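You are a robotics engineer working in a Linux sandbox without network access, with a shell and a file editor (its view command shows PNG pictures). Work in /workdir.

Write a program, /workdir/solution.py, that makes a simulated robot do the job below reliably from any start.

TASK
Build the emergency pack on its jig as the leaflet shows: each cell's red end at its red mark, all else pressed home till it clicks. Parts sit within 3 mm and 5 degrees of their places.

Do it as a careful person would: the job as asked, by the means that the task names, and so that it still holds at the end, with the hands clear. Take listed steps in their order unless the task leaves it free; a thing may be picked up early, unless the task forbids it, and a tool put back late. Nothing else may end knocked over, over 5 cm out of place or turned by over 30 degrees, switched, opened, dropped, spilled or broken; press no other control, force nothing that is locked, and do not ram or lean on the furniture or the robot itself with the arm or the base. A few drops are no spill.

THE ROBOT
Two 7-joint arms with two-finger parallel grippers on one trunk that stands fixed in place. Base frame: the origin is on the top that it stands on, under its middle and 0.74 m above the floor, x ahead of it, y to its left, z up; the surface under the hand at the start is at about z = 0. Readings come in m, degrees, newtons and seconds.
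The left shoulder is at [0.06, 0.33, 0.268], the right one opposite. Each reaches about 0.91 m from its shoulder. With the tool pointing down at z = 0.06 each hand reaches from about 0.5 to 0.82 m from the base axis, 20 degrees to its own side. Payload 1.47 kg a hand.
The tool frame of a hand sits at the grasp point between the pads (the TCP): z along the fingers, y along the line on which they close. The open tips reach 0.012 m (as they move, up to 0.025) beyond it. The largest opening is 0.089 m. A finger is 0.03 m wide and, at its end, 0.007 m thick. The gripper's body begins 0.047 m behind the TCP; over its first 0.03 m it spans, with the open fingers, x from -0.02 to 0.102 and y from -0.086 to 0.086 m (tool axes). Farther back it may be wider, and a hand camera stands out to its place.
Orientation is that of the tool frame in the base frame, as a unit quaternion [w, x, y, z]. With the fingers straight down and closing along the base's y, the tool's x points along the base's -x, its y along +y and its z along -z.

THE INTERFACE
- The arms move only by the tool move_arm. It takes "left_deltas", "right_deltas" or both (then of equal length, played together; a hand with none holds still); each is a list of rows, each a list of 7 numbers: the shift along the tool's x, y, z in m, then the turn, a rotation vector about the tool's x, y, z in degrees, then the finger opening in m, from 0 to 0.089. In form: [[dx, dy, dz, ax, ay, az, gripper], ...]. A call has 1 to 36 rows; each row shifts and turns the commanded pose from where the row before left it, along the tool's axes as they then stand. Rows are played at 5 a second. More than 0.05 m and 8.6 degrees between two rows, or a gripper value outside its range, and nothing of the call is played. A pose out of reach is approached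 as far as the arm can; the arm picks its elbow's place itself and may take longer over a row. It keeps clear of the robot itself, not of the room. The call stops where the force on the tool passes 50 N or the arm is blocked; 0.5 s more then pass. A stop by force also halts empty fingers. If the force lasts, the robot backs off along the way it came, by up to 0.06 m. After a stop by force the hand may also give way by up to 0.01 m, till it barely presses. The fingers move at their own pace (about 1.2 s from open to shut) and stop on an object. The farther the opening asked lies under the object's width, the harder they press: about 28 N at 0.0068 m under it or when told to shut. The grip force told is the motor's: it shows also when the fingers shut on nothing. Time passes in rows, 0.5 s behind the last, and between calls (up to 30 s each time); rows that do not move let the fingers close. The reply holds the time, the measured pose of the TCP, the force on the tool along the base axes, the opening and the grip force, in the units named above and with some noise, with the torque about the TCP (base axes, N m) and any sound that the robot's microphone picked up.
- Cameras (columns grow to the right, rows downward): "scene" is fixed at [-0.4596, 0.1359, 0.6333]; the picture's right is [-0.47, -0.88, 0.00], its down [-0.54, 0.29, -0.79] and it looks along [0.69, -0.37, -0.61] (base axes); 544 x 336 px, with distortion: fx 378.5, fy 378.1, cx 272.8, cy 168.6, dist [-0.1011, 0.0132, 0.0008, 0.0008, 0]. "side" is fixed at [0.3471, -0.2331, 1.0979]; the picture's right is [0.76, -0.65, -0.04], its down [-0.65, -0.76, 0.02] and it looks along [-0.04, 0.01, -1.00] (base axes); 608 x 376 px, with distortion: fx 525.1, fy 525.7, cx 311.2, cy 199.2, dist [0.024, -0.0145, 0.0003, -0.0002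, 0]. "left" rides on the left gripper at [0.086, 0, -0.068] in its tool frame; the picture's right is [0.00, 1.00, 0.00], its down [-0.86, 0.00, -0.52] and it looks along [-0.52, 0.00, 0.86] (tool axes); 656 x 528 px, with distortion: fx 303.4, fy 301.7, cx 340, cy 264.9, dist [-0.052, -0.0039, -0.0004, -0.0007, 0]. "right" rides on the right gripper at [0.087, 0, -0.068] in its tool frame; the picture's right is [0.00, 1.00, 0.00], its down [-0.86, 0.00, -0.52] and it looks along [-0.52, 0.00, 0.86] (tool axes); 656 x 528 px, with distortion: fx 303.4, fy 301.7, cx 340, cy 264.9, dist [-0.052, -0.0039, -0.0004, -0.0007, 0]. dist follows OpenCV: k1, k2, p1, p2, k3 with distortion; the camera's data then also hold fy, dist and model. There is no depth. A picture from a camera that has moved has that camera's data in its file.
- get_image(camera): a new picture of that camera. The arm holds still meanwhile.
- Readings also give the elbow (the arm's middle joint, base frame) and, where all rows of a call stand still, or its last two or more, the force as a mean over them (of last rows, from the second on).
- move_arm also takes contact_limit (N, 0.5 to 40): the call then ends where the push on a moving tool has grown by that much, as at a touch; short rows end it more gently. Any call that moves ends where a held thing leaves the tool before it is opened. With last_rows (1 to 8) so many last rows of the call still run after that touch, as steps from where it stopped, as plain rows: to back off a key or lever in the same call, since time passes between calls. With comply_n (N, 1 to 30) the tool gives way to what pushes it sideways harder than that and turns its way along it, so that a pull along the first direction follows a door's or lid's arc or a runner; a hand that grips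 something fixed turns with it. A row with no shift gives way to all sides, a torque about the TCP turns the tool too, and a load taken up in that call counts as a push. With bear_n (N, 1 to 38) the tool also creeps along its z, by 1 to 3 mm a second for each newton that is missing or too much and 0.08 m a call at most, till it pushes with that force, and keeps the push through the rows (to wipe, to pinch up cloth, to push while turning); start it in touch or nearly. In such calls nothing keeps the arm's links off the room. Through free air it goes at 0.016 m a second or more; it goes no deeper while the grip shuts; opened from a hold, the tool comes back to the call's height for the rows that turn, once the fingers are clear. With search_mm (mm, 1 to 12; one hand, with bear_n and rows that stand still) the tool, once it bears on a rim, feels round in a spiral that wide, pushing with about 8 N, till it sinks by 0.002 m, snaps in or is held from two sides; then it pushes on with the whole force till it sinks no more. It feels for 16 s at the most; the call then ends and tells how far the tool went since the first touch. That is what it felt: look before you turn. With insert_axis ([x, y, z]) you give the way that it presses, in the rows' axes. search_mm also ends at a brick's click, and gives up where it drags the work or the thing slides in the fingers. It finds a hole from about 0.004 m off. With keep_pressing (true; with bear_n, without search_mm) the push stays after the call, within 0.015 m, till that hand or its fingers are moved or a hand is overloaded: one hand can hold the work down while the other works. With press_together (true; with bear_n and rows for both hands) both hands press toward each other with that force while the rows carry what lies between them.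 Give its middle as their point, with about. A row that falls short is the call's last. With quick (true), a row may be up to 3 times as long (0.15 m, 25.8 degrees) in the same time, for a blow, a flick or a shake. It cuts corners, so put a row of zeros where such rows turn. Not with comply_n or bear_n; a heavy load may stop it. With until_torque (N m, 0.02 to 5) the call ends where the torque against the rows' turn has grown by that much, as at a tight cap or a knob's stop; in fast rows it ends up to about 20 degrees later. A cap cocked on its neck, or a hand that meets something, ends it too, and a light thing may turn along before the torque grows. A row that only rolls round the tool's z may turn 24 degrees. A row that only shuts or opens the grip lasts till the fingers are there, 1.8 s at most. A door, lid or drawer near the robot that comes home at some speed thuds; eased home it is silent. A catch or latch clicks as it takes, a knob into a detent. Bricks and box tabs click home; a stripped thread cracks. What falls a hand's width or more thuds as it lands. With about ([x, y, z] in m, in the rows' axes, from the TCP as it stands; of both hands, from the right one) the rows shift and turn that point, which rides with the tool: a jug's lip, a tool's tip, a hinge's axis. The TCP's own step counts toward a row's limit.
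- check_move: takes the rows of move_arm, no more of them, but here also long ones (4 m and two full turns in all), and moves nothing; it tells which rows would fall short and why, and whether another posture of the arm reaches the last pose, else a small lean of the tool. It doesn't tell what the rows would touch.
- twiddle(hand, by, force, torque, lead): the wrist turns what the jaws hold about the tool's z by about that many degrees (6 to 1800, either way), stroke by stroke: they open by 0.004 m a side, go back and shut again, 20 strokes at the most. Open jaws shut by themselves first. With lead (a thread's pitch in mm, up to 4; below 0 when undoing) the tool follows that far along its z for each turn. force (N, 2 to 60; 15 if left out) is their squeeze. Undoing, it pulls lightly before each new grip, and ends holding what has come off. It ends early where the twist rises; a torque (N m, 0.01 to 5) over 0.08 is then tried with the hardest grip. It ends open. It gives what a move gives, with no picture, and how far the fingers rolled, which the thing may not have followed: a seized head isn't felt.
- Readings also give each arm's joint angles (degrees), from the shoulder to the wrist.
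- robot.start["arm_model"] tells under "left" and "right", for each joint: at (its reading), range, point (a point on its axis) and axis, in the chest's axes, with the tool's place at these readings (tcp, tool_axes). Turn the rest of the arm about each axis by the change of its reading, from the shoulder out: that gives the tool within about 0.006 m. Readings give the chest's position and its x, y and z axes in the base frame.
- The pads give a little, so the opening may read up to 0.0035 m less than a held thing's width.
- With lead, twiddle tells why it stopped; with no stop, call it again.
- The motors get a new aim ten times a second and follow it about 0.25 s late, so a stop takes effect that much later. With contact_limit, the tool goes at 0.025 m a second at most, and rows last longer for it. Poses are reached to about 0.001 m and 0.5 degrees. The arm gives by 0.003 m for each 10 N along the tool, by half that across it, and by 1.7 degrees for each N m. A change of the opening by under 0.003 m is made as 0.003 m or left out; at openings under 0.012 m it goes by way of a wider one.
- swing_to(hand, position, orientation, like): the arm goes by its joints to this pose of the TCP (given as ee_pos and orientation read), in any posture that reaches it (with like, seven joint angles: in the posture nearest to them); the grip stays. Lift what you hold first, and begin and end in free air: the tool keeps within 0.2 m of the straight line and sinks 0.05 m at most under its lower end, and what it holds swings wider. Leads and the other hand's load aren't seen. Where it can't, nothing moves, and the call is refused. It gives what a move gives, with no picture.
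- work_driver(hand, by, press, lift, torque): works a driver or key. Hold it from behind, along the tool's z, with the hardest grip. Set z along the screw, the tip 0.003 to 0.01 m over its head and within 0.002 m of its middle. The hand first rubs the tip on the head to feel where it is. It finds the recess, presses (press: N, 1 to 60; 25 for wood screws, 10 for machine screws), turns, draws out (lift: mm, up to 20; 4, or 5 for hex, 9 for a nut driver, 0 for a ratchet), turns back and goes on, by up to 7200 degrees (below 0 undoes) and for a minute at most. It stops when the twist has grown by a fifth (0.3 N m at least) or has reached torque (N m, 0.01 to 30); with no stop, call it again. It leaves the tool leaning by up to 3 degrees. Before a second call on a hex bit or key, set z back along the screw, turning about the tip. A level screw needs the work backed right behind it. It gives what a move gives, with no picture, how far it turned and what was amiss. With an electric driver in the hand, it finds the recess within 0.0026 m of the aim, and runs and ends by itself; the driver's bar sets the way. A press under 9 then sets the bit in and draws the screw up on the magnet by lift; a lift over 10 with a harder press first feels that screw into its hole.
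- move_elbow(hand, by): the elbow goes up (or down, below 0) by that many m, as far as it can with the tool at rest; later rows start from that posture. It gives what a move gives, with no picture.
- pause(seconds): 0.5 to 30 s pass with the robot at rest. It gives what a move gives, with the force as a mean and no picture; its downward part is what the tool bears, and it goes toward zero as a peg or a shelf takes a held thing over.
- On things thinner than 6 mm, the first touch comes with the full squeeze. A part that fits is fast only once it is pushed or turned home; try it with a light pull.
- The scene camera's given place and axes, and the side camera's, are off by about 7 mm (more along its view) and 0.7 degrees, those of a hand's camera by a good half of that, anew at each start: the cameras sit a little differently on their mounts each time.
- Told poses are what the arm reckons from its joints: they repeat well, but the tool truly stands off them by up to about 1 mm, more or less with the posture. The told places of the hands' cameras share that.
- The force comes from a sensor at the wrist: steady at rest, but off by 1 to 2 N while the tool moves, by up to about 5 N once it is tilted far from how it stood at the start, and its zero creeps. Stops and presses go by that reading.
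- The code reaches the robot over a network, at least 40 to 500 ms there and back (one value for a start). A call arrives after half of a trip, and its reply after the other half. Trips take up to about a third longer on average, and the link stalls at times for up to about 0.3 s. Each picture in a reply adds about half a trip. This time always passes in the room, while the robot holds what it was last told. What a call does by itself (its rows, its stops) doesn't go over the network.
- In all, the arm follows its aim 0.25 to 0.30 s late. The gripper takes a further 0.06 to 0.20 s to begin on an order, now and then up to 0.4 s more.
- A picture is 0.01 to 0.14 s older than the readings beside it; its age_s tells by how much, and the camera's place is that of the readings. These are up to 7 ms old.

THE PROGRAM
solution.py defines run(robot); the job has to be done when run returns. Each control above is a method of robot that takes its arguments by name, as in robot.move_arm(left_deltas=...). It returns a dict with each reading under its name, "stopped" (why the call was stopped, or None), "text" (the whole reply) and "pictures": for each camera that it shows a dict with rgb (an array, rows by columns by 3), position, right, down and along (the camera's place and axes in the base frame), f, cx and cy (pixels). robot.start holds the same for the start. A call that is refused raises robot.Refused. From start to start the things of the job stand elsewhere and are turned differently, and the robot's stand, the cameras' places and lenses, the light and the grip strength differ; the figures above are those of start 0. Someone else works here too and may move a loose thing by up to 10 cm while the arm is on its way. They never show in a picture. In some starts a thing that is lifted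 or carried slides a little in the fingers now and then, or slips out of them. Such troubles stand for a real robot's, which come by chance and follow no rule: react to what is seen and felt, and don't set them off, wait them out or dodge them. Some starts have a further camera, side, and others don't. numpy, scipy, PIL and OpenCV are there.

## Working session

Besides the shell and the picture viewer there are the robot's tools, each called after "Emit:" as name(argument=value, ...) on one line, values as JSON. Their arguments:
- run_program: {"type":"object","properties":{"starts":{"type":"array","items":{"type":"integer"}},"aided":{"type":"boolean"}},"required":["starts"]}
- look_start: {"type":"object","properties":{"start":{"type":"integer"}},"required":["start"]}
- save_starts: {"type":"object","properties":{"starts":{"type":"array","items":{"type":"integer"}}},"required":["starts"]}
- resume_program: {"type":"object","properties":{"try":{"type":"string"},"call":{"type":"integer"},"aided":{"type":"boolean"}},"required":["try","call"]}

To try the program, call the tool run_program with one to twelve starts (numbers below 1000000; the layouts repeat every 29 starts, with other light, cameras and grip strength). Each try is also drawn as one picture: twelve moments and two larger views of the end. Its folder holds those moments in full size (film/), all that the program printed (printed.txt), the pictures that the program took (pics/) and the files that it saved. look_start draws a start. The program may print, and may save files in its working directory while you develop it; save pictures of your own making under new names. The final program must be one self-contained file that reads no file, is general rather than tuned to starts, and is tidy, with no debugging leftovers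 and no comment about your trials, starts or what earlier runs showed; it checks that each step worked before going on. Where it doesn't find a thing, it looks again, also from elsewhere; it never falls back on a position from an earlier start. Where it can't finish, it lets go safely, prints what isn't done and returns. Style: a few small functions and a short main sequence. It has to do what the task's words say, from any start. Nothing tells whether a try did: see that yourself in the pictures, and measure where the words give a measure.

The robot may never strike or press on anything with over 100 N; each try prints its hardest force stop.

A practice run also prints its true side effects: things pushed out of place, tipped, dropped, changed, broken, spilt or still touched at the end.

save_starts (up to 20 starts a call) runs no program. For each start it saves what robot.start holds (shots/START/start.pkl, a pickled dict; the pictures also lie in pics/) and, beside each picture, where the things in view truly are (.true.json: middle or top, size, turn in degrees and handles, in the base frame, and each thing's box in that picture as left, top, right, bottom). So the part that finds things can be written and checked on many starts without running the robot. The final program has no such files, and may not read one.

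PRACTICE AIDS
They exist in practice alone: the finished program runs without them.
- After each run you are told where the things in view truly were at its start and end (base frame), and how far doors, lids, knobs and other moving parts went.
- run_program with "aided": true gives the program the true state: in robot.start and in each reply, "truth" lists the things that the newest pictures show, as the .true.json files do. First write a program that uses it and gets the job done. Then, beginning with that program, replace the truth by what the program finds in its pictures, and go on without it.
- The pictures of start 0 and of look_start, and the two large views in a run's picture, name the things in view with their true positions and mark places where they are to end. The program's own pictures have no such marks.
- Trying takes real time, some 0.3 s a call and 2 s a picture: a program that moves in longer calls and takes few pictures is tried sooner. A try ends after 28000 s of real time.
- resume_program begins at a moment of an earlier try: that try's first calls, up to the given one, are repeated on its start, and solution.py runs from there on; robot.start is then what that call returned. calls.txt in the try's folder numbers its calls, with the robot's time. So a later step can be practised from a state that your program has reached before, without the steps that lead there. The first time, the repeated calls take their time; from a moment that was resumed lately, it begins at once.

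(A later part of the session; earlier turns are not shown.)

```bash
cd /workdir && cat src/b3_parts.py src/b4_find.py
```

```text
# ---------------------------------------------------------------- the parts and their places

def resting(shape, *turns):
    """The poses in which a shape lies on the bench after these turns, its middle over the origin."""
    poses = [shift(*-moved(T, shape.middle)) @ T for T in turns]
    return [raised(T, -moved(T, shape.corners)[:, 2].min()) for T in poses]


class Kind:
    """A kind of thing. It is recognised by its mark colour, and looks the same after its twin turns.

    It is held over the point hold (x, y, lowest fingertip height), across width, with the camera facing along
    facing. It first meets its seat entry millimetres above it, and is past all rims below the height inside.
    A push fit clicks, the others drop in. One that is let go above its seat is then pressed on its top.
    socket is the size of the hole in its bottom.
    """

    def __init__(self, name, mark, pieces, hold=(0, 0, 0), facing=0, width=0, entry=0, clicks=False, twins=(0,),
                 socket=None):
        self.name, self.mark, self.shape, self.socket = name, CODE[mark], Shape(*pieces), socket
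        self.hold, self.facing, self.width, self.entry = np.multiply(hold, MM), facing, width * MM, entry * MM
        self.clicks, self.twins = clicks, [turn(z=angle) for angle in twins]
        self.inside = max(2.2, entry - 1.5 if clicks else .45 * entry) * MM
        self.small, self.let_go = self.shape.size.max() < .025, 0.
        falls = [turn(x=90), turn(y=90), turn(x=180)] if self.small else []
        self.rests = resting(self.shape, turn(), *falls)


def brick(name, colour, size, socket, hold, facing, *marks):
    body = box(colour, about(0, size[0]), about(0, size[1]), (0, size[2]), .7)
    return Kind(name, colour, [body, *marks], hold, facing, size[0 if facing else 1], 6.4, True, (0, 180), socket)


def knob(name, colour, stem):
    pieces = [drum(colour, 0, 0, (7.3, 3), (7.9, 3.8), (7.9, 11.7), (5.8, 13.8)),
              drum(colour, 0, 0, (stem, 0), (stem, 3))]
    return Kind(name, colour, pieces, (0, 0, 4.5), 0, 16, 3.4, True, range(0, 360, 30))


def hood(colour, half, closed):
    """The walls of the lid and of the cover, closed at one end."""
    return [box(colour, (-half, half), (-28.9, 28.9), (27.5, 29.9)),
            box(colour, (closed * (half - 2.5), closed * half), (-28.9, 28.9), (0, 29.9)),
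            *[box(colour, (-half, half), (side * 26.5, side * 28.9), (0, 29.9)) for side in (-1, 1)]]


BAYS = ((34.25, 1), (68.5, -1), (102.75, 1))
JIG = Kind('jig', 'grey', [patch('grey', (-159.5, 159.5), (-49.5, 49.5), 8.7),
                           *[drum('yellow', x, 10, (3, 10), (3, 16.2), (1.2, 19.6)) for x in (-135, 135)]])
JIG.rests = [np.eye(4)]
LEAFLET = Kind('leaflet', 'grey', [patch('white', (-210, 210), (3, 305), 0)])
LEAN = turn(x=60)
CASE = Kind('case', 'red', [
    box('white', (-128, 128), (-29, 29), (0, 3.7)), box('white', (-142, 142), (1, 19), (0, 3.6)),
    *[box('white', (-125, 125), (23 * side, 26 * side), (1, 10.7)) for side in (-1, 1)],
    *[box('white', (122 * side, 125 * side), (-26, 26), (1, 10.7)) for side in (-1, 1)],
    *[box('white', about(x + side, 2.5), (-16, 16), (1, 16)) for x, _ in BAYS for side in (-13.25, 13.25)],
    *[box('white', about(-111, 5.6), about(y, 9.6), (1, 10.3)) for y in (-11.75, 11.75)],
    *[patch('red', about(x, 16), about(14.8 * side, 10.2), 3.7) for x, side in BAYS]], (10, 0, 5), 0, 52, 9.6)
BOARD = Kind('board', 'yellow', [
    box('olive', (-53, 53), (-22, 22), (0, 1.6)),
    patch('orange', about(-42, 15.3), about(11.2, 20.4), 1.6), box('black', about(-42, 5.6), about(11.2, 11), (1, 7.6)),
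    patch('lime', about(-42, 15.3), about(-11.2, 20.4), 1.6), box('black', about(-42, 5.6), about(-11.2, 8), (1, 7.6)),
    patch('blue', about(-5, 18.2), about(10.5, 18.4), 1.6), box('black', about(-5, 9.6), about(10.5, 8.3), (1, 7.6)),
    patch('red', about(-5, 20.2), about(-13, 13.1), 1.6), box('black', about(-5, 11), about(-13, 3.9), (1, 7.6)),
    *[box('yellow', (20, 38), (2.5 * side, 10 * side), (1.6, 18.5), .8) for side in (-1, 1)],
    box('black', (19.8, 38.2), (-3.45, 3.45), (1.6, 18.8)),
    *[drum('black', 46, y, (3.7, 1.6), (3.7, 10.4)) for y in (-4, -14)]], (25, 0, 8), 0, 20, 6.5)
FUSE = brick('fuse', 'red', (19, 11, 16), (11.5, 4.5), (0, 0, 6), 0, patch('white', (-4.5, 4.5), (-1.6, 1.6), 16))
RELAY = brick('relay', 'blue', (17, 16, 16.7), (10, 9), (0, 9.5, 6), 90, patch('white', (-5.5, 5.5), (-4, 4), 16.7))
GREEN = brick('green terminal', 'lime', (13, 16, 16), (6, 8.5), (0, 2, 6), 90,
              *[spot('metal', 0, y, 2, 16) for y in (-4, 4)])
ORANGE = brick('orange terminal', 'orange', (13, 19, 16), (6, 11.5), (0, 4, 6), 90,
               *[spot('metal', 0, y, 2, 16) for y in (-6, 0, 6)])
CORD = brick('cord grip', 'black', (12, 18, 17), (6, 10), (0, 4, 10.5), 90)
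CORD.let_go = 3.2 * MM  # any lower, the terminals leave the fingers no room to open
CELL = Kind('cell', 'yellow', [(colour, points[:, [1, 2, 0]] + (0, 0, 11.5)) for colour, points in (
    drum('yellow', 0, 0, (10.2, -21.2), (11.45, -20), (11.45, 11)), spot('metal', 0, 0, 5, 21.2),
    drum('red', 0, 0, (11.45, 11), (11.45, 20), (10.2, 21.2)))], (0, 0, 9), 0, 43, 13)
CELL.twins = [shift(z=.0115) @ turn(y=angle) @ shift(z=-.0115) for angle in (0, -15, 15, -30, 30)]
CELL.rests = [raised(CELL.rests[0], 3.5 * MM), CELL.rests[0]]
LID = Kind('lid', 'green', [*hood('white', 96, 1), patch('green', (-10, 90), (-23, 23), 29.9),
                            *[spot(colour, x, 0, 10.5, 29.9) for colour, x in (('red', -70), ('green', -35))],
                            *[spot('white', x, 0, 8.3, 29.95) for x in (-70, -35)]], (5, 0, 10), 0, 58, 7, True)
SIGN = np.array([(x, y, z) for x, y in ((-14.1, -11.9), (14.1, -11.9), (0, 13.8)) for z in (29.9, 29.95)])
COVER = Kind('cover', 'yellow', [*hood('grey', 30, -1), ('yellow', SIGN)], (0, 0, 10), 0, 58, 7, True)
LENS, BUTTON = knob('lens', 'green', 3.5), knob('button', 'red', 4.5)

# How the large parts may come to lie after a fall.
UPSETS = {CASE: [turn(x=180)], BOARD: [turn(x=180) @ turn(y=10), turn(x=125), turn(x=-125)],
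          LID: [turn(x=angle) for angle in (90, 180, 270)],
          COVER: [turn(x=angle) for angle in (90, 180, 270)] + [turn(y=90), turn(y=-90)]}

Step = collections.namedtuple('Step', 'kind parent seat')


def step(kind, parent, x, y, z, yaw=0):
    return Step(kind, parent, shift(x * MM, y * MM, z * MM) @ turn(z=yaw))


# The leaflet's steps: each part, what it goes on, and where. On the jig, x runs from the terminals to the cells.
STEPS = [step(CASE, JIG, 0, 0, 10), step(BOARD, CASE, -42, 0, 6),
         step(FUSE, BOARD, -5, -13, 1.6), step(RELAY, BOARD, -5, 10.5, 1.6),
         step(GREEN, BOARD, -42, -11.2, 1.6, 180), step(ORANGE, BOARD, -42, 11.2, 1.6),
         step(CORD, CASE, -111, -11.75, 4, 180), step(CORD, CASE, -111, 11.75, 4),
         *[step(CELL, CASE, x, 0, 3.7, 90 - 90 * side) for x, side in BAYS],
         step(LID, CASE, 32, 0, 3.7), step(COVER, CASE, -98, 0, 3.7),
         step(LENS, LID, -35, 0, 26.5), step(BUTTON, LID, -70, 0, 26.5)]
KINDS = sorted({step.kind.name: step.kind for step in STEPS}.values(), key=lambda kind: -kind.shape.size.max())


class Thing:
    """A thing where it was last seen, from how far, and how well it matched.

    A sure one has been examined, and this way of lying matched best by lead. A stray one may lie on other things.
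    """

    def __init__(self, kind, pose, distance=0., score=1.):
        self.kind, self.pose, self.distance, self.score = kind, pose, distance, score
        self.sure, self.lead, self.stray = False, 0., False

    @property
    def middle(self):
        return moved(self.pose, self.kind.shape.middle)

    @property
    def corners(self):
        return moved(self.pose, self.kind.shape.corners)

    @property
    def upright(self):
        return self.pose[2, 2] > .8

    @property
    def merit(self):
        return self.score - self.distance + .3 * self.sure + .3 * (not self.kind.small)

    def block(self):
        return block(self.pose @ shift(*self.kind.shape.middle), self.kind.shape.size / 2)

    def pieces(self):
        """The thing as obstacles, piece by piece."""
        bounds = [(hull.min_bound, hull.max_bound) for hull in self.kind.shape.hulls]
        return [block(self.pose @ shift(*(low + high) / 2), (high - low) / 2) for low, high in bounds]


# ---------------------------------------------------------------- finding things in a picture

LIKENESS = .75 * (FAMILY[:, None] == FAMILY) + .25 * np.eye(len(COLOURS))
LIKENESS[CODE['white'], CODE['grey']] = 1
LIKENESS[[CODE['grey'], CODE['white'], CODE['black']], [CODE['black'], CODE['black'], CODE['grey']]] = .5
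LIKENESS[CODE['metal'], [CODE[name] for name in ('grey', 'bench', 'wall', 'black')]] = 1
LIKENESS[:, CODE['hidden']] = .45


def agreement(picture, kind, poses):
    """How well the colours on and around a thing at each of the poses agree with the picture, from 0 to 1."""
    shape, local = kind.shape, inverse(picture.camera) @ np.reshape(poses, (-1, 4, 4))
    points, areas, colours = shape.skin
    ring = shape.frame(2.5 * MM + .015 * shape.size.max())
    R, t = local[:, :3, :3], local[:, None, :3, 3]
    seen = picture.colour_at(picture.pixels(np.r_[points, ring] @ R.transpose(0, 2, 1) + t))
    eye = -t @ R
    weight = np.maximum(((eye - points) * areas).sum(2), 0)
    groups = colours[:, None] == np.unique(colours)
    shares = weight @ groups + 1e-9
    matches = (weight * LIKENESS[colours, seen[:, :len(points)]]) @ groups / shares
    shares = np.sqrt(shares / shares.sum(1, keepdims=True))
    around = np.full(len(COLOURS), .1)
    around[[CODE[name] for name in ('bench', 'wall', 'hidden', 'black')]] = 1, .7, .6, .5 + .5 * (kind is CELL)
    around[FAMILY == FAMILY[kind.mark]] = 0
    free = ~crosses(eye, ring - eye, shape.low - MM, shape.high + MM)
    clear = (free * around[seen[:, len(points):]]).sum(1) / (free.sum(1) + 1e-9)
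    return np.exp((shares * np.log(matches + .03)).sum(1) / shares.sum(1)) * clear


def planar(x, y, yaw):
    """Poses along the bench, for many places at once."""
    x, y, yaw = np.broadcast_arrays(x, y, np.radians(yaw))
    T = np.tile(np.eye(4), (yaw.size, 1, 1))
    T[:, 0, 3], T[:, 1, 3], T[:, 1, 0], T[:, 0, 0] = x.ravel(), y.ravel(), np.sin(yaw).ravel(), np.cos(yaw).ravel()
    T[:, 0, 1], T[:, 1, 1] = -T[:, 1, 0], T[:, 0, 0]
    return T


def climb(rate, poses, spread, rounds=4):
    """The best pose near the given ones, by scattering ever closer around those that rate highest."""
    random = np.random.default_rng(0)
    for narrowing in .6 ** np.arange(rounds):
        best = np.repeat(poses[np.argsort(-rate(poses))[:4]], 12, 0)
        steps = random.normal(0, narrowing, (3, len(best))) * (np.arange(len(best)) % 12 > 0)
        poses = best @ planar(steps[0] * spread, steps[1] * spread / 2, steps[2] * 6)
    rates = rate(poses)
    return poses[rates.argmax()], rates.max()


def match(picture, kind, rest, pixel):
    """The thing of this kind that agrees best with the picture, given that a mark of it shows at the pixel."""
    shape, poses = kind.shape, []
    yaws = np.arange(0, 360, 15 if kind.small else 6)
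    for hull in itertools.compress(shape.hulls[:1] if kind.small else shape.hulls, shape.colours == kind.mark):
        mark = moved(rest, hull.points.mean(0))
        poses.append(planar(*picture.ground(pixel, mark[2])[0, :2], yaws) @ shift(-mark[0], -mark[1]))
    pose, score = climb(lambda poses: agreement(picture, kind, poses @ rest), np.concatenate(poses),
                        .08 * shape.size.max(), 2 if kind.small else 5)
    return Thing(kind, pose @ rest, np.linalg.norm(pose[:3, 3] - picture.eye), score)


def shows(picture, thing, pixel, margin=3 * MM):
    """Whether the pixel lies on a thing."""
    local, shape = inverse(thing.pose) @ picture.camera, thing.kind.shape
    return crosses(local[:3, 3], picture.rays(pixel)[0] @ local[:3, :3].T, shape.low - margin, shape.high + margin)


def candidates(picture, kind, taken):
    """The things of one kind that the patches of its mark colour may belong to, outside the things taken."""
    marked = max(hull.area for hull in itertools.compress(kind.shape.hulls, kind.shape.colours == kind.mark))
    for pixel, area in picture.blobs(FAMILY[kind.mark]):
        if .04 * marked < area < marked and not any(shows(picture, thing, pixel) for thing in taken):
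            things = [match(picture, kind, rest, pixel) for rest in kind.rests[:3]]
            if kind is COVER:  # it is all but square, so only the edges of its sign tell which way it lies
                things = [Thing(kind, things[0].pose @ turn(z=yaw), things[0].distance, things[0].score)
                          for yaw in (0, 90, 180, 270)]
            for thing in things:
                if thing.score > .3 and not kind.small:
                    thing.pose, support = settle(thing, [picture], (16, 8, 4, 2), (8, 8, 0, 0, 0, 8))
                    thing.score = (agreement(picture, kind, thing.pose)[0] + support) / 2
            thing = max(things, key=lambda thing: thing.score + .04 * (thing is things[0] and kind is not COVER))
            if thing.score > .5:
                yield thing


def detect(picture, kinds, known):
    """The things of these kinds that a picture shows beside the known ones; the large ones are found first."""
    found = list(known)
    for small in (False, True):
        things = [thing for kind in kinds if kind.small == small for thing in candidates(picture, kind, found)]
        for thing in sorted(things, key=lambda thing: -thing.score):
            if not any(overlap(thing, other) for other in found):
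                found.append(thing)
    return found[len(known):]


def overlap(a, b):
    """Whether two things would take up the same room."""
    return any((abs(moved(inverse(p.pose), q.middle) - p.kind.shape.middle) < p.kind.shape.size / 2 + 5 * MM).all()
               for p, q in ((a, b), (b, a)))


def socket_evidence(thing, picture):
    """Up to 2 where a picture shows the socket of a brick as expected, down to -1 where it should and does not."""
    if thing.kind.socket is None:
        return 0.
    sight = moved(inverse(thing.pose), picture.eye)
    facing = np.clip((-sight[2] / np.linalg.norm(sight) - .15) / .2, 0, 1)
    sides = np.array([moved(turn(z=yaw), np.linspace((1, -.7, 0), (1, .7, 0), 7)) for yaw in (0, 90, 180, 270)])
    hole, face = np.multiply((*thing.kind.socket, 0), MM / 2), thing.kind.shape.size / 2
    pixels = picture.project(moved(thing.pose, np.r_[sides * hole * .55, sides * (hole + face) / 2]))
    if (picture.colour_at(pixels) == CODE['hidden']).any():
        return 0.
    inner, rim = sample(picture.rgb, pixels).max(2).mean(1).reshape(2, 4)
    dimming = .68 if thing.kind is CORD else .87
    return facing * np.clip((dimming - inner.mean() / (np.sort(rim)[1] + .1)) / .1, -1, 2)


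def identify(kinds, pictures, middle, expected):
    """The ways in which a small thing near a point may lie, the likeliest first, without repeats."""
    first, guesses = pictures[0], []
    for kind in kinds:
        for rest in kind.rests:
            rough = match(first, kind, rest, first.project(middle))
            fits = [settle(Thing(kind, spun(rough.pose, rough.middle, yaw=yaw)), pictures, (12, 8, 4))
                    for yaw in (0, 30, 60)]
            start = Thing(kind, max(fits, key=lambda fit: fit[1])[0])
            for yaw in (0, 90, 180, 270):
                thing = Thing(kind, spun(start.pose, start.middle, yaw=yaw))
                if not any(alike(thing, other) for other in guesses):
                    thing.pose, support = settle(thing, pictures, (10, 5, 3, 2))
                    thing.score = support + np.mean([agreement(picture, kind, thing.pose) for picture in pictures])
                    evidence = [socket_evidence(thing, picture) for picture in pictures]
                    thing.score += .3 * max(evidence, key=abs) + .25 * min(0, thing.pose[2, 2])
                    thing.score += expected.lead * (expected.sure and alike(thing, expected))
                    guesses.append(thing)
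    guesses.sort(key=lambda thing: -thing.score)
    return [thing for i, thing in enumerate(guesses) if not any(alike(thing, other) for other in guesses[:i])]


def novelty(picture, kind, poses):
    """How much better a thing at each of the poses explains a picture than the known things do without it."""
    points, areas, colours = kind.shape.skin
    sizes = np.linalg.norm(areas, axis=1)
    stress = 1 / np.sqrt((colours[:, None] == colours) @ sizes)  # small marks count for more than their area
    local = inverse(picture.camera) @ np.reshape(poses, (-1, 4, 4))
    R, t = local[:, :3, :3], local[:, None, :3, 3]
    placed = points @ R.transpose(0, 2, 1) + t
    pixels = picture.pixels(placed)
    depth, explained = np.moveaxis(sample(picture.backdrop, pixels), -1, 0)
    gain = np.where(placed[..., 2] < depth + MM, LIKENESS[colours, picture.colour_at(pixels)] - .8 * explained - .1, 0)
    weight = np.maximum((-t @ R)[:, 0] @ areas.T, 0) / np.linalg.norm(t, axis=2)
    return 4 * (weight * gain) @ stress / (sizes @ stress)


def proposals(picture, kind, colour, attitude, random, count=1200):
    """Random poses about an attitude that have a colour of the thing where the picture shows it unexpectedly."""
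    depth, explained = np.moveaxis(picture.backdrop, -1, 0)
    mask = (FAMILY[picture.classes] == FAMILY[colour]) & (LIKENESS[colour, picture.classes] > explained)
    rows, columns = np.nonzero(cv2.erode(mask.astype(np.uint8), np.ones((3, 3))))
    if not len(rows):
        return np.zeros((0, 4, 4))
    chosen, (points, _, colours) = random.integers(len(rows), size=count), kind.shape.skin
    nearer = depth[rows[chosen], columns[chosen]] - random.uniform(0, .012 + 1.4 * kind.shape.size[2], count)
    marks = moved(picture.camera, picture.rays(np.c_[columns, rows][chosen]) * nearer[:, None])
    poses = planar(0, 0, random.uniform(0, 360, count))
    tilts = random.normal(0, 120 if kind.shape.size.max() < .05 else 1 / kind.shape.size[[1, 0, 2]] ** .8, (count, 3))
    poses[:, :3, :3] = poses[:, :3, :3] @ Rotation.from_rotvec(tilts, degrees=True).as_matrix() @ attitude[:3, :3]
    poses[:, :3, 3] = marks - (poses[:, :3, :3] @ random.choice(points[colours == colour], count)[..., None])[..., 0]
    return poses


def tumble(rate, poses, shape, random):
    """The poses that rate highest, each improved by ever smaller random shifts and turns."""
    poses = poses[np.argsort(-rate(poses))[:40]]
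    for narrowing in .8 ** np.arange(14):
        steps = np.tile(np.eye(4), (20, 1, 1))
        levers = np.linalg.norm(shape.size * (1 - np.eye(3)), axis=1) / 2
        stride = narrowing * (2 * MM + .03 * shape.size.max())
        steps[1:, :3, :3] = Rotation.from_rotvec(random.normal(0, 1.5 * stride / levers, (19, 3))).as_matrix()
        steps[1:, :3, 3] = random.normal(0, stride, (19, 3))
        tried = poses[:, None] @ shift(*shape.middle) @ steps @ shift(*-shape.middle)
        rates = rate(tried).reshape(-1, 20)
        poses = tried[np.arange(len(tried)), rates.argmax(1)][np.argsort(-rates.max(1))[:max(6, int(.85 * len(tried)))]]
    return poses


def upset_poses(rate, kind, pictures, middle):
    """The poses about a point in which a large thing may lie upset on the bench, each fitted to the pictures."""
    all_round = planar(*middle[:2], range(0, 360, 6))
    for rest in resting(kind.shape, *UPSETS.get(kind, [])):
        flat = climb(lambda poses: rate(poses @ rest), all_round, .2 * kind.shape.size[0], 6)[0]
        for yaw in (0, 90, 180, 270):
            yield settle(Thing(kind, flat @ turn(z=yaw) @ rest), pictures, (16, 8, 4), (8, 8, 0, 0, 0, 8))[0]


def fallen_poses(rate, kind, pictures, straight):
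    """The poses straight over a seat, and after them those in which a fallen thing most likely lies."""
    random, poses = np.random.default_rng(0), list(straight)
    for colour, attitude in [(kind.mark, turn()), *[(kind.shape.colours[0], upset) for upset in UPSETS.get(kind, [])]]:
        anyhow = np.concatenate([straight, *[proposals(each, kind, colour, attitude, random) for each in pictures]])
        poses.extend(tumble(rate, anyhow, kind.shape, random)[:6 if colour == kind.mark else 3])
    return poses + list(upset_poses(rate, kind, pictures, moved(max(poses, key=rate), kind.shape.middle)))


def locate(kind, pictures, seat):
    """A thing that may lie anyhow on the known ones, perhaps on its seat; None if the pictures do not show it."""
    straight, guesses = [raised(seat, height) for height in np.linspace(0, kind.entry, 3)], []

    def rate(poses):
        return np.mean([novelty(picture, kind, poses) for picture in pictures], 0)

    for index, pose in enumerate(fallen_poses(rate, kind, pictures, straight)):
        thing = Thing(kind, pose)
        thing.sure, tilt = index < len(straight), 2 if index < len(straight) else 8
        thing.pose, support = settle(thing, pictures, (8, 5, 3, 2), (2, 2, 2, tilt, tilt, tilt))
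        thing.sure &= gap(thing.pose, seat)[1] < 20
        gain = rate(thing.pose)[0]
        thing.score = gain + support / 2 + .12 * thing.sure + .03 * thing.pose[2, 2]
        log('  stray', index, thing.middle * 1e3, rotation_vector(inverse(seat) @ thing.pose), gain, support)  #dev
        support -= .15 * (kind in UPSETS and not thing.upright)
        if gain > (.3 if kind.small else .07) and support > .3 and gain + support > .6 and thing.middle[2] > 2 * MM:
            guesses.append(thing)
    thing = max(guesses, key=lambda thing: thing.score, default=None)
    if thing and kind is CELL:
        roll = np.degrees(np.arctan2(thing.pose[2, 0], thing.pose[2, 2]))
        thing.pose = thing.pose @ shift(*kind.shape.middle) @ turn(y=roll) @ shift(*-kind.shape.middle)
    log_located(thing, seat)  #dev
    return thing


def alike(a, b):
    return a.kind is b.kind and any(gap(a.pose @ twin, b.pose)[1] < 20 for twin in a.kind.twins)
```

```bash
cd /workdir && cat src/e_bench.py
```

```text
# ---------------------------------------------------------------- the bench

BENCH = np.array([.64, .43])  # half sizes; the jig is in the middle, partitions stand beyond its +x and +y
SQUARE = .01


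def viewpoints(target, distance, pitches):
    """Tool poses all round a target that have it in the free middle of the hand camera's picture."""
    back = shift(-.0865, 0, .068) @ shift(.36 * distance, 0, -.93 * distance)
    return np.array([shift(*target) @ down(yaw, pitch) @ back for yaw in range(0, 360, 20) for pitch in pitches])


def sameness(sights, target, pictures):
    """A cost for directions from a target that are like those of earlier pictures."""
    return sum(3 * (sights @ (each.eye - target) / np.linalg.norm(each.eye - target)) ** 4 for each in pictures)


class Bench:
    """What is known of the bench: the jig, the leaflet and the parts.

    Its squares are marked when they have been seen, seen bare, or last seen with something odd on them.
    """

    def __init__(self, robot):
        self.robot, self.clicked = robot, False
        self.arms = [Arm(robot, name, self) for name in ('left', 'right')]
        self.stand = stand_blocks([arm.chain.foot for arm in self.arms])
        self.jig = self.leaflet = None
        self.loose, self.seated, self.last_seen, self.failures, self.misses = [], [], {}, 0, 0
        self.grid = np.dstack(np.meshgrid(*[np.arange(SQUARE / 2 - half, half, SQUARE) for half in BENCH], [0]))
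        self.seen, self.bare, self.odd = np.zeros((3, *self.grid.shape[:2]), bool)

    @property
    def things(self):
        return [self.jig, *self.seated, *self.loose]

    @property
    def wanted(self):
        return [kind for kind in KINDS if any(kind is step.kind for step in STEPS[len(self.seated):])]

    def parent(self, step):
        return next(thing for thing in (self.jig, *self.seated) if thing.kind is step.parent)

    def seat(self, step):
        return self.parent(step).pose @ step.seat

    @property
    def squares(self):
        return moved(self.jig.pose, self.grid)

    def under(self, blocks, margin):
        """Which squares lie within a margin of these obstacles."""
        return clearance(balls_at(self.squares), blocks).reshape(self.bare.shape) < margin

    def footprint(self, thing):
        """The squares that become bare when a thing is taken away; a cell leaves its rack behind."""
        return self.under([] if thing.kind is CELL else [thing.block()], .015)

    @property
    def tall(self):
        """What stands up from the bench: the robot's stand and the leaflet with its prop."""
        if self.leaflet is None:
            return self.stand
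        sheet, foot = self.leaflet.pose, self.leaflet.pose @ inverse(LEAN)
        return self.stand + [block(sheet @ shift(0, .153, -.038), (.215, .153, .035)),
                             block(sheet @ shift(0, .19, -.035), (.21, .115, .035), .012),
                             block(foot @ shift(0, .155, .09), (.21, .04, .09), .012)]

    @property
    def fixed(self):
        """The tall things, the berth that the robot keeps round the feet of its arms, and the partitions."""
        berths = [block(shift(*arm.chain.foot) @ shift(.019, 0, .061), (0, 0, 0), .065) for arm in self.arms]
        return self.tall + berths + [block(self.jig.pose @ shift(*side * (BENCH + 2 + out), low + 2), (2, 2, 2))
                                     for side in np.eye(2) for out, low in ((.005, -1), (-.01, .08))]

    def over(self, tool, height):
        """Where a tool pose is approached from: higher up in the plane of the pads, and back from a foot near by."""
        outward = min((moved(tool, (0, 0, .02))[:2] - arm.chain.foot for arm in self.arms), key=np.linalg.norm)
        level = np.cross(tool[:3, 1], (0, 0, 1)) / np.linalg.norm(tool[:2, 1])
        back = level * np.sign(level[:2] @ outward) * (np.linalg.norm(outward) < .115)
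        return shift(*np.cross(level, tool[:3, 1]) * height + back * abs(height) / 2) @ tool

    def dress(self, picture, taker=None):
        """Tells a picture what is in view, and hides the robot, the leaflet and the room in it."""
        if taker:
            tool = inverse(taker.mount @ taker.correction)
            picture.riders = {Thing(hand_kind(round(taker.width / MM)), taker.pose): tool}
            if taker.load:
                picture.riders[taker.load] = tool @ taker.held
        picture.scene = [self.leaflet, self.jig, *self.seated] if self.leaflet else []
        blocks = [*self.tall]
        for arm in self.arms:
            links = arm.balls(arm.q, arm.opening)[1][0]
            blocks += [block(shift(*b[:3]), (0, 0, 0), b[3]) for b in links] if arm is taker else arm.blocks(arm.q)

        def covered(rays):
            mask = blocked(picture.eye, rays, blocks) | (rays[:, 2] > -.1)
            for thing, local in picture.riders.items():
                mask |= thing.kind.shape.hit(local, rays @ picture.camera[:3, :3])[1] >= 0
            return mask

        def beyond(rays, height, margin):
            points = picture.eye + rays * (height - picture.eye[2]) / np.minimum(rays[:, 2:], -.1)
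            return (abs(moved(inverse(self.jig.pose), points)[:, :2]) > BENCH + margin).any(1)

        picture.hide(covered)
        if self.leaflet:
            picture.hide(lambda rays: beyond(rays, .025, .01))
            picture.hide(lambda rays: beyond(rays, 0, -.01), CELL.shape.colours)

    def find_jig(self):
        """Finds the jig, and the leaflet behind it, which tells the jig's ends apart."""
        shots = self.robot.start['pictures']
        for _ in range(5):
            pictures = [Picture(data) for data in shots.values()]
            for name, picture in zip(shots, pictures):
                self.dress(picture, next((arm for arm in self.arms if arm.name == name), None))
            jigs = [jig for picture in pictures for jig in candidates(picture, JIG, [])]
            votes = {jig: sum(other.score for other in jigs if gap(jig.pose, other.pose)[0] < .04) for jig in jigs}
            if max(votes.values(), default=0) > .9:
                self.jig = max(jigs, key=lambda jig: votes[jig] + jig.score - .2 * jig.distance)
                if self.find_leaflet(pictures):
                    return
            for arm in self.arms:
                arm.line(raised(arm.pose, .02) @ turn(z=-35 * np.sign(arm.q[6]) * arm.chain.sense), contact_limit=8)
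            shots = {name: self.robot.get_image(camera=name)['pictures'][name] for name in shots}
        raise Trouble('the jig and the leaflet were not found')

    def find_leaflet(self, pictures):
        sheet = np.random.default_rng(0).uniform((-.26, -.05, 0), (.26, .355, 0), (400, 3))
        on_it = np.where((abs(sheet - LEAFLET.shape.middle) < LEAFLET.shape.size / 2)[:, :2].all(1), 1, -1)
        paper = np.zeros(len(COLOURS))
        paper[[CODE['grey'], CODE['bench'], CODE['wall']]] = .5, -1, -1

        def rate(poses):
            points = (poses @ LEAN)[:, None, :3, 3] + sheet @ (poses @ LEAN)[:, :3, :3].transpose(0, 2, 1)
            return sum(paper[picture.colour_at(picture.project(points))] @ on_it for picture in pictures) / len(sheet)

        behind = planar(*np.meshgrid(np.arange(-.2, .21, .03), np.arange(.05, .28, .025), (-8, 0, 8)))
        sides = [self.jig.pose, self.jig.pose @ turn(z=180)]
        (pose, score), side = max(((climb(rate, side @ behind, .02, 5), side) for side in sides), key=lambda s: s[0][1])
        log('leaflet', score, [float(round(climb(rate, side @ behind, .02)[1], 2)) for side in sides])  #dev
        if score > .5:
            leaflet = Thing(LEAFLET, pose @ LEAN)
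            leaflet.pose = settle(leaflet, pictures, (8, 5), (5, 5, 0, 0, 0, 2))[0]
            self.jig.pose, self.leaflet = side, leaflet
        return self.leaflet is not None

    def make_room(self):
        """Folds each arm into a posture, turned away from the work, in which it waits."""
        for arm in self.arms:
            q = np.radians([(yaw, shoulder, 0, elbow, 0, 180 - shoulder - elbow, 0) for yaw in range(-90, 86, 5)
                            for shoulder, elbow in ((-22, 108), (-22, 90), (-8, 75))])
            hands = arm.chain.forward(q)[0][:, :2, 3]
            work, mate = (np.linalg.norm(hands - spot, axis=1) for spot in (self.jig.pose[:2, 3], arm.other.chain.foot))
            worth = np.minimum(work, .55) + np.minimum(mate, .8) - .05 * abs(q[:, 0] - q[work.argmin(), 0])
            arm.rest = q[np.argmax(worth + .1 * q[:, 3] + 50 * arm.room(q, self.fixed, OPEN))]
        with contextlib.suppress(Trouble):
            self.arms[1].park()
        for arm in self.arms:
            arm.park()

    def look(self, target, distance, arms=None, pitches=(25, 0, -20), wish=lambda sights: 0):
        """Takes a hand camera to where it sees the target; wish is the cost of each direction from the target."""
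        for farther, leans in (((1, 1.35), pitches), ((1, 1.5, 2.2), (40, 20, -10, -35, -50, -60))):
            poses = np.concatenate([viewpoints(target, distance * factor, leans) for factor in farther])
            for arm, posture in self.best_views(target, poses, distance, arms or self.arms, wish)[:4]:
                with contextlib.suppress(Trouble):
                    arm.prepare_grip(OPEN)
                    arm.swing(posture)
                    return arm, arm.picture()
        raise Trouble('no camera can get a view of the place')

    def best_views(self, target, poses, distance, arms, wish):
        """The arms and postures that take these tool poses with a free sight of the target, the best first."""
        sights = poses[:, :3, :3] @ self.arms[0].mount[:3, 3] + poses[:, :3, 3] - target
        lines = target + sights[:, None] * np.linspace(.1, 1, 10)[:, None]
        hidden = clearance(np.concatenate([lines, 0 * lines[..., :1]], 2), self.tall) < 0
        lengths = np.linalg.norm(sights, axis=1)
        options = []
        for arm in arms:
            q, cost = arm.costs(poses, OPEN, self.things, margin=.01)
            cost += wish(sights / lengths[:, None]) + 3 * (lengths / distance - 1) + 9 * hidden
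            cost += .12 * abs(q - arm.q).max(1)
            options += [(c, arm, posture) for c, posture in zip(cost, q) if c < 9]
        return [option[1:] for option in sorted(options, key=lambda option: option[0])]

    def views_of_jig(self):
        """Pictures from all round the jig, each with the arm that took it, its pose and its posture."""
        for arm in self.arms:
            for along, way, pitch in ((-.09, 90, -10), (.09, 90, 20), (.03, 180, 0), (0, 270, 20), (-.03, 0, 10)):
                side = self.jig.pose[:3, :3] @ turn(z=way)[:3, 0]
                with contextlib.suppress(Trouble):
                    picture = self.look(moved(self.jig.pose, (along, 0, 0)), .23, [arm], (pitch, 0, 35),
                                        lambda sights: 2 - 4 * sights @ side)[1]
                    yield picture, arm, arm.pose, arm.q

    def fit_arms(self, views):
        """Finds the jig's exact place and the errors of the joints and the hand cameras; returns how well they fit."""
        rough, taken = self.jig.pose, {arm: [view[0] for view in views if view[1] is arm] for _, arm, _, _ in views}

        def assume(x):
            self.jig.pose = rough @ nudge(x)
            for arm, own in zip(self.arms, x[6:].reshape(2, -1)):
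                arm.correction, arm.errors = nudge(own), np.radians(own[6:])
            for picture, arm, pose, q in views:
                picture.camera = arm.true(pose, q) @ arm.mount @ arm.correction
            return ([inverse(view[0].camera) @ self.jig.pose for view in views]
                    + [inverse(arm.mount @ arm.correction) for arm in taken])

        x, support = adjust([(view[0], self.jig) for view in views] + [(blend(taken[arm]), FINGERS) for arm in taken],
                            assume, (5, 5, 0, 0, 0, 2, *2 * (3, 3, 6, .35, .35, .35, *7 * [.03])), (16, 10, 5, 3, 2, 2))
        assume(x)
        log('calibrated', x[:6], x[6:19], x[19:], support)  #dev
        return support

    def calibrate(self):
        """Checks the arms and their cameras against the jig, and takes in what else those pictures show."""
        views = list(self.views_of_jig())
        pictures = [view[0] for view in views]
        if len(pictures) < 3:
            raise Trouble('the hand cameras could not get round the jig')
        self.jig.pose = settle(self.jig, pictures, (40, 30, 20), (20, 20, 0, 0, 0, 4))[0]
        if self.fit_arms(views) < .4:
            raise Trouble('the cameras could not be checked against the jig')
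        pose, support = settle(self.leaflet, pictures, (30, 20, 10, 4), (15, 15, 0, 0, 0, 4))
        log('leaflet', inverse(self.leaflet.pose @ inverse(LEAN)) @ pose[:, 3] * 1e3, support)  #dev
        if support > .25:
            self.leaflet.pose = pose
        for picture in pictures:
            self.update(picture)

    def update(self, picture):
        """Takes in the loose parts that a picture shows, and forgets those that it shows to be gone."""
        for thing in list(self.loose):
            colours = picture.colour_at(picture.project(moved(thing.pose, thing.kind.shape.skin[0])))
            if np.mean(colours == CODE['bench']) > .7 and np.linalg.norm(thing.middle - picture.eye) < .4:
                self.loose.remove(thing)
        for thing in detect(picture, self.wanted, [self.jig, *self.seated]):
            rivals = [other for other in self.loose if overlap(thing, other)]
            if thing.merit > .2 and all(thing.merit > other.merit for other in rivals):
                self.loose = [other for other in self.loose if other not in rivals] + [thing]
        self.mark_squares(picture)
        log_things(self)  #dev

    def mark_squares(self, picture):
        colours, sights = picture.colour_at(picture.project(self.squares)), self.squares - picture.eye
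        shown = (np.linalg.norm(sights, axis=2) < .5) & (colours != CODE['hidden'])
        screened = blocked(picture.eye, sights[shown], [thing.block() for thing in self.things])
        self.seen |= shown
        self.bare |= shown & (colours == CODE['bench'])
        self.odd[shown] = np.where(screened, self.odd[shown], colours[shown] != CODE['bench'])

    def oddities(self, near):
        """The places where something unknown lies on the bench, the nearest to a point first."""
        odd = self.odd & ~self.under([thing.block() for thing in self.things] + self.tall, .02)
        count, labels = cv2.connectedComponents(cv2.erode(odd.astype(np.uint8), np.ones((2, 2))))
        places = [self.squares[labels == label].mean(0) for label in range(1, count)]
        return sorted(places, key=lambda place: np.linalg.norm(place - near))

    def explore(self, near):
        """Looks at a stretch of the bench near a point that has not been seen yet, if there is one."""
        squares = self.squares
        feet = np.min([np.linalg.norm(squares[..., :2] - arm.chain.foot, axis=2) for arm in self.arms], 0)
        behind_leaflet = block(self.leaflet.pose @ inverse(LEAN) @ shift(y=.5), (.215, .435, 1))
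        unseen = ~self.seen & (feet < .9) & (abs(self.grid[..., :2]) < BENCH - .02).all(2)
        unseen &= ~self.under([*self.tall, behind_leaflet], .015)
        worth = cv2.blur(unseen.astype(float), (21, 21)) * unseen
        if worth.max() < .02:
            return False
        target = squares.reshape(-1, 3)[np.argmax(worth * np.exp(-np.linalg.norm(squares - near, axis=2) / .15))]
        self.seen |= np.linalg.norm(squares - target, axis=2) < .04
        with contextlib.suppress(Trouble):
            self.update(self.look(target, .3, pitches=(10, -5, -20))[1])
        return True

    def openness(self, spots, points, thing):
        """How far the points, taken to each of the spots, stay from anything but bare bench and this thing."""
        free = self.bare | self.footprint(thing)
        free &= ~self.under([other.block() for other in self.things if other is not thing] + self.tall, .006)
        distance = (cv2.distanceTransform(np.pad(free, 1).astype(np.uint8), cv2.DIST_L2, 5) - .5) * SQUARE
        local = inverse(self.jig.pose) @ spots
        places = points @ local[:, :2, :3].transpose(0, 2, 1) + local[:, None, :2, 3]
        return sample(distance, (places + BENCH) / SQUARE + .5).min(1)

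    def suspects(self, kind):
        """The loose things that may be of a kind, the likeliest first; small ones are easily mistaken from afar."""
        return sorted((thing for thing in self.loose if thing.kind is kind or kind.small and thing.kind.small
                       and not thing.sure and FAMILY[thing.kind.mark] == FAMILY[kind.mark]),
                      key=lambda thing: -thing.score - (thing.kind is kind) - thing.sure - 3 * thing.stray)

    def survey(self):
        """Looks over the bench until there is something for each step."""
        for _ in range(10):
            alikes = [(kind.small and FAMILY[kind.mark]) or kind.name for kind, _, _ in STEPS]
            found = [(t.kind.small and FAMILY[t.kind.mark]) or t.kind.name for t in self.loose if t.score > .65]
            if all(found.count(key) >= alikes.count(key) for key in alikes) or not self.explore(self.jig.middle):
                return

    def close_look(self, thing):
        """A picture of a thing from near by; of a small one aslant, so that its sides show."""
        others = [other.block() for other in self.things if other is not thing]

        def wish(sights):
            screened = clearance(balls_at(thing.middle + .015 * sights), others) < .012
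            return thing.kind.small * (5 * np.maximum(0, sights[:, 2] - .7) + 2 * screened)

        return self.look(thing.middle, .09 + .4 * thing.kind.shape.size.max(), pitches=(25, 5, -20), wish=wish)[1]

    def examine(self, thing):
        """Looks closely at a thing until it is clear what it is and how it lies; None if it is not there."""
        expected, picture = thing, self.close_look(thing)
        self.update(picture)
        near = [other for other in self.suspects(thing.kind) if np.linalg.norm(other.middle - thing.middle) < .02]
        if not near:
            return None
        thing, pictures = near[0], [picture]
        if thing.kind.small:
            kinds = [kind for kind in self.wanted if kind.small and FAMILY[kind.mark] == FAMILY[thing.kind.mark]]
            while True:
                best, second = identify(kinds, pictures, thing.middle, expected)[:2]
                log_guesses([best, second])  #dev
                if best.score > max(1.3, second.score + .15) or len(pictures) == 3:
                    break
                bottoms = -np.array([best.pose[:3, 2], second.pose[:3, 2]])
                pictures.append(self.look(best.middle, .1, wish=lambda sights: (
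                    3 - 4 * (sights @ bottoms.T).max(1) + sameness(sights, best.middle, pictures)))[1])
            thing.kind, thing.pose, thing.lead = best.kind, best.pose, min(.2, best.score - second.score)
        thing.sure = True
        return thing

    def look_round(self, place, distance):
        """Three pictures of a place from different sides."""
        pictures = []
        for _ in range(3):
            pictures.append(self.look(place, distance, wish=lambda sights: sameness(sights, place, pictures))[1])
        return pictures

    def rummage(self, step, place):
        """Looks for a part near a place, however it may lie; returns it if it is astray on or against other things."""
        for second in (False, True):
            pictures = self.look_round(place, .14 + .3 * step.kind.shape.size.max())
            for picture in pictures:
                picture.scene += [other for other in self.loose if other.score > .7]
            thing = locate(step.kind, pictures, self.seat(step))
            if thing is None:
                for picture in pictures:
                    self.update(picture)
                return None
            others = [other.block() for other in (self.leaflet, *self.things) if other.score > .6]
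            thing.stray = (clearance(balls_at(moved(thing.pose, step.kind.shape.frame())), others).min() < 8 * MM
                           or thing.corners[:, 2].min() > 5 * MM or not step.kind.small and thing.pose[2, 2] < .995)
            if second or not thing.stray or np.linalg.norm((thing.middle - place)[:2]) < .035:
                self.loose.append(thing)
                return thing if thing.stray else None
            place = thing.middle

    def follow_up(self, step, suspect, thorough):
        """The part that a suspect turns out to be, or None."""
        self.loose.remove(suspect)
        with contextlib.suppress(Trouble):
            thing = None if suspect.stray or thorough else self.examine(suspect)
            if thing is None and (suspect.stray or suspect.score > .8 and suspect.kind is step.kind):
                return self.rummage(step, suspect.middle)
            return thing
        return None

    def search(self, step):
        """Looks over the bench, then closely at the jig and at anything odd; yields what each look finds astray."""
        last, self.seen[:] = self.last_seen.get(step.kind, self.jig.middle), False
        while self.explore(last):
            yield None
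        log('odd', *np.multiply(self.oddities(last), 1e3))  #dev
        for place in (self.jig.middle, *self.oddities(last)[:4], last):
            with contextlib.suppress(Trouble):
                yield self.rummage(step, place)

    def find(self, step):
        """The loose part for a step, freshly examined."""
        thorough = self.failures % 4 == 3
        for suspect in self.suspects(step.kind)[:1]:
            self.last_seen[step.kind] = suspect.middle
        for thing in itertools.chain([None], self.search(step)):
            for _ in range(5):
                if (thing is None or thing.kind is not step.kind) and self.suspects(step.kind):
                    thing, thorough = self.follow_up(step, self.suspects(step.kind)[0], thorough), False
            if thing and thing.kind is step.kind:
                return thing
        self.misses += 1
        for thing in self.loose:  # the part may have been taken for another
            thing.sure, thing.distance = False, 1.
        raise (Trouble if self.misses < 4 else Failure)(f'no {step.kind.name} was found')
```

```bash
cd /workdir && cat src/f_plan.py; ls dev; du -sh runs; ls runs | wc -l
```

```text
# ---------------------------------------------------------------- planning how to take and put a part

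LIFT = .036
AWKWARD = 3.5  # the cost above which it pays to move a part to a better place first
TIP_FROM, TIP_TO = 15, -64  # the pitch of the hand in taking a part that lies on its side, and in standing it up
LEANS = np.array([down() @ turn(*axis * angle) for axis in np.eye(3)[:2] for angle in range(-80, 81, 4)])

Plan = collections.namedtuple('Plan', 'purpose cost arm pose grasp width goal')


def pinch(point, yaw, pitch, floor, width, back=0.):
    """The tool with its fingertips over a point, or back from it toward the camera, their lowest corner at floor."""
    tips = shift(point[0], point[1], floor + .0143 * abs(np.sin(np.radians(pitch)))) @ turn(z=yaw) @ shift(x=-back)
    return tips @ down(0, pitch) @ shift(z=-tip_reach(width))


def span(thing, yaw):
    """How wide a thing is for fingers whose camera faces along yaw."""
    return np.ptp(moved(turn(z=-yaw), thing.corners)[:, 1])


def best_grasps(purpose, bench, thing, tools, width, extra=0., twins=(np.eye(4),)):
    """For each arm that can take a thing with one of these tool poses, given for each of its twins, the best way."""
    others = [other for other in bench.things if other is not thing]
    for arm in bench.arms:
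        cost = arm.costs(tools, width + SLACK, others, LIFT)[1] + (extra(arm) if callable(extra) else extra)
        if cost.min() < np.inf:
            pose = thing.pose @ twins[cost.argmin() * len(twins) // len(tools)]
            yield Plan(purpose, cost.min(), arm, pose, inverse(pose) @ tools[cost.argmin()], width, None)


def seating_plans(bench, thing, seat):
    """Ways to take an upright thing so that the same hold brings it into its seat."""
    kind = thing.kind
    pitches, offsets = ((0, -12, 12, -28, 28), (0, -.04, .04, -.08, .08)) if kind is CASE else ((0, -12, 12), [0])
    ways = np.array(list(itertools.product((0, 180), pitches, offsets)))
    grasps = np.array([pinch(kind.hold + (along, 0, 0), kind.facing + side, pitch, kind.hold[2], kind.width)
                       for side, pitch, along in ways])

    def at_seat(arm):
        cost = arm.costs(seat @ grasps, kind.width + SLACK, [], LIFT)[1] + abs(ways[:, 1:]) @ (1 / 8, 12)
        return np.concatenate([cost + 2 * abs(twin[2, 0]) for twin in kind.twins])

    tools = np.concatenate([thing.pose @ twin @ grasps for twin in kind.twins])
    return best_grasps('seat', bench, thing, tools, kind.width, at_seat, kind.twins)


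def tipping_plans(bench, thing):
    """Ways to take a small thing by the corners of the pads, so that a quarter turn brings its top further up."""
    top, floor = thing.pose[:3, 2], 1.3 * MM if thing.kind.small else thing.middle[2]
    for way in [top] if abs(top[2]) < .7 else [side * thing.pose[:3, axis] for axis in (0, 1) for side in (-1, 1)]:
        yaw = heading(-way)
        back = .0165 - span(thing, yaw + 90) / 2
        tools = [pinch(thing.middle, yaw, TIP_FROM, floor, span(thing, yaw), back)]
        yield from best_grasps('tip', bench, thing, tools, span(thing, yaw))


def righted(thing, grasp, width):
    """How to set a held thing down with the hand clear of the bench: so that it falls upright, or else on its side."""
    shape, hand, poses = thing.kind.shape, hand_balls(width + SLACK), LEANS @ inverse(grasp)
    up, lowest = poses[:, 2, :3], (LEANS[:, 2, :3] @ hand[:, :3].T - hand[:, 3]).min(1)
    free = (up @ shape.corners.T).min(1) + poses[:, 2, 3] < lowest - 4 * MM
    safe = (abs(up[:, :2]) * shape.size[2] < up[:, 2:] * shape.size[:2] / 2).all(1) | (abs(up[:, 2]) < .04)
    return resting(shape, max(poses[free & safe], key=lambda pose: pose[2, 2], default=thing.pose))[0]


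def turning_plans(bench, thing):
    """Ways to take a large thing that lies upset, so that it can be let go leaning toward upright."""
    level = heading(thing.pose[:3, np.argmin(abs(thing.pose[2, :2]))])
    floor = max(0, thing.corners[:, 2].min(), thing.corners[:, 2].max() - .03) + 2 * MM
    for yaw in (level, level + 90):
        width, length = span(thing, yaw), span(thing, yaw + 90)
        if width + SLACK < OPEN and not width + .01 < length < OPEN - SLACK:  # the flat side may be hollow
            ways = np.array(list(itertools.product((0, 180), range(-60, 41, 20), (.016, .024, .032), (0, .014))))
            tools = np.array([pinch(thing.middle, yaw + side, pitch, floor + higher * (pitch == 0), width,
                                    np.sign(pitch) * (length / 2 - inset)) for side, pitch, inset, higher in ways])
            grasps, body = inverse(thing.pose) @ tools, np.array([ball for ball in hand_balls(width) if ball[3] > .009])
            room = clearance(np.array([np.c_[moved(tool, body[:, :3]), body[:, 3]] for tool in tools]), thing.pieces())
            tilt = np.arccos([.999 * righted(thing, grasp, width)[2, 2] for grasp in grasps]) + 9 * (room < 3 * MM)
            cost = 7 * np.maximum(tilt, .5) + abs(ways[:, 1:]) @ (1 / 40, -50, 0)
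            cost = np.where(tilt < np.arccos(.999 * thing.pose[2, 2]) - .3, cost - cost.min() + tilt, np.inf)
            yield from best_grasps('turn', bench, thing, tools, width, cost)


def moving_plans(bench, thing):
    """Ways to take a thing just to put it elsewhere: the hand may lean far, and be askew or off its middle."""
    kind, corners = thing.kind, thing.corners
    usual, lowest = moved(thing.pose, kind.hold)[2] + 3.5 * MM * (kind is BOARD), max(corners[:, 2].min(), 0) + 1.5 * MM
    level = heading(thing.pose[:3, np.argmin(abs(thing.pose[2, :2]))])
    pitches, heights = (range(-60, 41, 20), (0, 3.5, 7)) if thing.stray else (range(-60, 41, 10), [0])
    offsets = range(-2, 3) if thing.stray or kind is CELL else range(-1, 2)
    ways = np.array(list(itertools.product((0, 180), pitches, offsets, heights)))
    for skew in range(0, 180, 18):
        frame = turn(z=level + skew)
        floor = lowest if kind.small or kind is CELL and abs(frame[:3, 1] @ thing.pose[:3, 1]) > .9 else usual
        solid = moved(inverse(frame), corners[corners[:, 2] > floor])
        middle, (length, width, _) = (solid.min(0) + solid.max(0)) / 2, np.ptp(solid, axis=0)
        if width + SLACK < OPEN:
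            stride = .04 if length > .1 else .005 if kind.small else .0065
            tools = [pinch(moved(frame, middle + (along * stride, 0, 0)), level + skew + side, pitch, floor + up * MM,
                           width, -np.clip(.3 * pitch, -9, 9) * MM) for side, pitch, along, up in ways]
            askew = 1.5 * abs(np.sin(np.radians(2 * skew))) * (len(kind.twins) < 12)
            yield from best_grasps('move', bench, thing, tools, width, abs(ways[:, 1:]) @ (1 / 40, .6, .25) + askew)


def easiest_first(plans):
    return sorted(plans, key=lambda plan: plan.cost)


def next_plans(bench, thing, seat):
    """The ways to take a thing one step toward its seat from where it lies, the easiest first."""
    righting = turning_plans if thing.kind in UPSETS else tipping_plans
    return easiest_first(seating_plans(bench, thing, seat) if thing.upright else righting(bench, thing))


def outcome(thing, plan):
    """The pose near the origin in which a thing is set down by a plan, and the pose in which it comes to rest."""
    tool, shape = thing.pose @ plan.grasp, thing.kind.shape
    if plan.purpose != 'turn':
        pitches = (TIP_FROM - TIP_TO, 90) if plan.purpose == 'tip' else (0, 0)
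        return resting(shape, *[tool @ turn(y=pitch) @ inverse(plan.grasp) for pitch in pitches])
    posed = righted(thing, plan.grasp, plan.width)
    edge, axis = min(moved(posed, shape.corners), key=lambda corner: corner[2]), np.cross(posed[:3, 2], (0, 0, 1))
    fall = turn(*axis / (np.linalg.norm(axis) + 1e-9) * heading((posed[2, 2], np.linalg.norm(axis))))
    return posed, shift(*edge) @ fall @ shift(*-edge) @ posed if posed[2, 2] > .04 else posed


def free_spots(bench, thing, plan, posed, ended):
    """Spots near the work that have room for a thing as it is set down and for the hand, and a cost for each."""
    extent = np.concatenate([moved(pose, thing.kind.shape.frame()) for pose in (posed, ended)])
    hand = hand_balls(plan.width + SLACK)
    hand = moved(posed @ plan.grasp, hand[:, :3]) - hand[:, 3:] * (0, 0, 1)
    hand = hand[hand[:, 2] < hand[:, 2].min() + .03]
    random, squares = np.random.default_rng(bench.failures), bench.squares.reshape(-1, 3)
    squares = squares[abs(np.linalg.norm(squares[:, :2] - plan.arm.chain.foot, axis=1) - .48) < .24]
    spots = planar(*squares[random.integers(len(squares), size=4000), :2].T, random.uniform(0, 360, 4000))
    room = np.minimum(bench.openness(spots, extent, thing) - .02, bench.openness(spots, hand, thing) - .012)
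    places = spots[:, :3, 3]
    dislike = sum(np.linalg.norm(places - end, axis=1) for end in (thing.middle, bench.jig.middle))
    dislike += 4 * (.15 - clearance(balls_at(places + (0, 0, .1)), bench.tall, .15))
    dislike += 8 * np.maximum(0, .15 - places[:, 0])
    order = np.argsort(dislike + (.6 + bench.failures) * random.random(len(spots)))
    keep = order[room[order] > 0][:200]
    return spots[keep], 1.5 * dislike[keep] + np.maximum(0, 1 - room[keep] / .03)


def with_goal(bench, thing, seat, plan, limit):
    """The plan with a free spot to put the thing on, from which the next step costs less than limit; or None."""
    posed, ended = outcome(thing, plan)
    spots, cost = free_spots(bench, thing, plan, posed, ended)
    if not len(spots):
        return None
    others, plans = [other for other in bench.things if other is not thing], []
    cost += plan.arm.costs(spots @ posed @ plan.grasp, plan.width + SLACK, others, LIFT)[1]
    for rank, i in enumerate(np.argsort(cost)[:80]):
        if cost[i] < np.inf and not (plans and (rank > 12 or cost[i] > min(plan.cost for plan in plans) - .5)):
            then = [step.cost for step in next_plans(bench, Thing(thing.kind, spots[i] @ ended), seat)]
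            plans += [plan._replace(cost=cost[i] + c, goal=spots[i] @ posed) for c in then[:1] if c < limit]
    return next(iter(easiest_first(plans)), None)


def choose_plan(bench, thing, seat):
    """How to go on with a thing: to its seat, upright, or to a better place."""
    direct = [] if thing.stray and thing.kind.small and not thing.sure else next_plans(bench, thing, seat)

    def options():
        yield from (plan for plan in direct if plan.cost < AWKWARD)
        moves = easiest_first(moving_plans(bench, thing))
        yield from easiest_first(direct + [plan._replace(cost=plan.cost + 1) for plan in moves[:6]])

    limit = direct[0].cost - .7 if thing.upright and direct else np.inf
    for plan in options():
        plan = plan if plan.purpose == 'seat' else with_goal(bench, thing, seat, plan, limit)
        if plan:
            return plan
    bench.explore(bench.jig.middle)
    raise Trouble(f'no way was found to take the {thing.kind.name}')


base.py
brief.sh
build.py
caleval.py
caleval2.py
calib.py
cam.py
carrystat.py
dims.py
ed.py
explore.py
explore2.py
fing0.py
fing1.py
fingers.pkl
holdtest.py
hooks.py
idtest.py
jigtest.py
kin.py
lastpics.py
lib.py
lint.py
loctest.py
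m1.pkl
m1.py
m2.py
m3.py
mont.py
nolog.py
plantest.py
prestest.py
prestest2.py
probe.py
refit.py
refus.py
rel.py
seatstat.py
show.sh
sockdata.py
sockview.py
truth25.py
turntest.py
why.py
why2.py
x1.py
x2.py
x_board.py
x_probe.py
x_upset.py
x_upset2.py
x_wall.py
6.1G	runs
96
```

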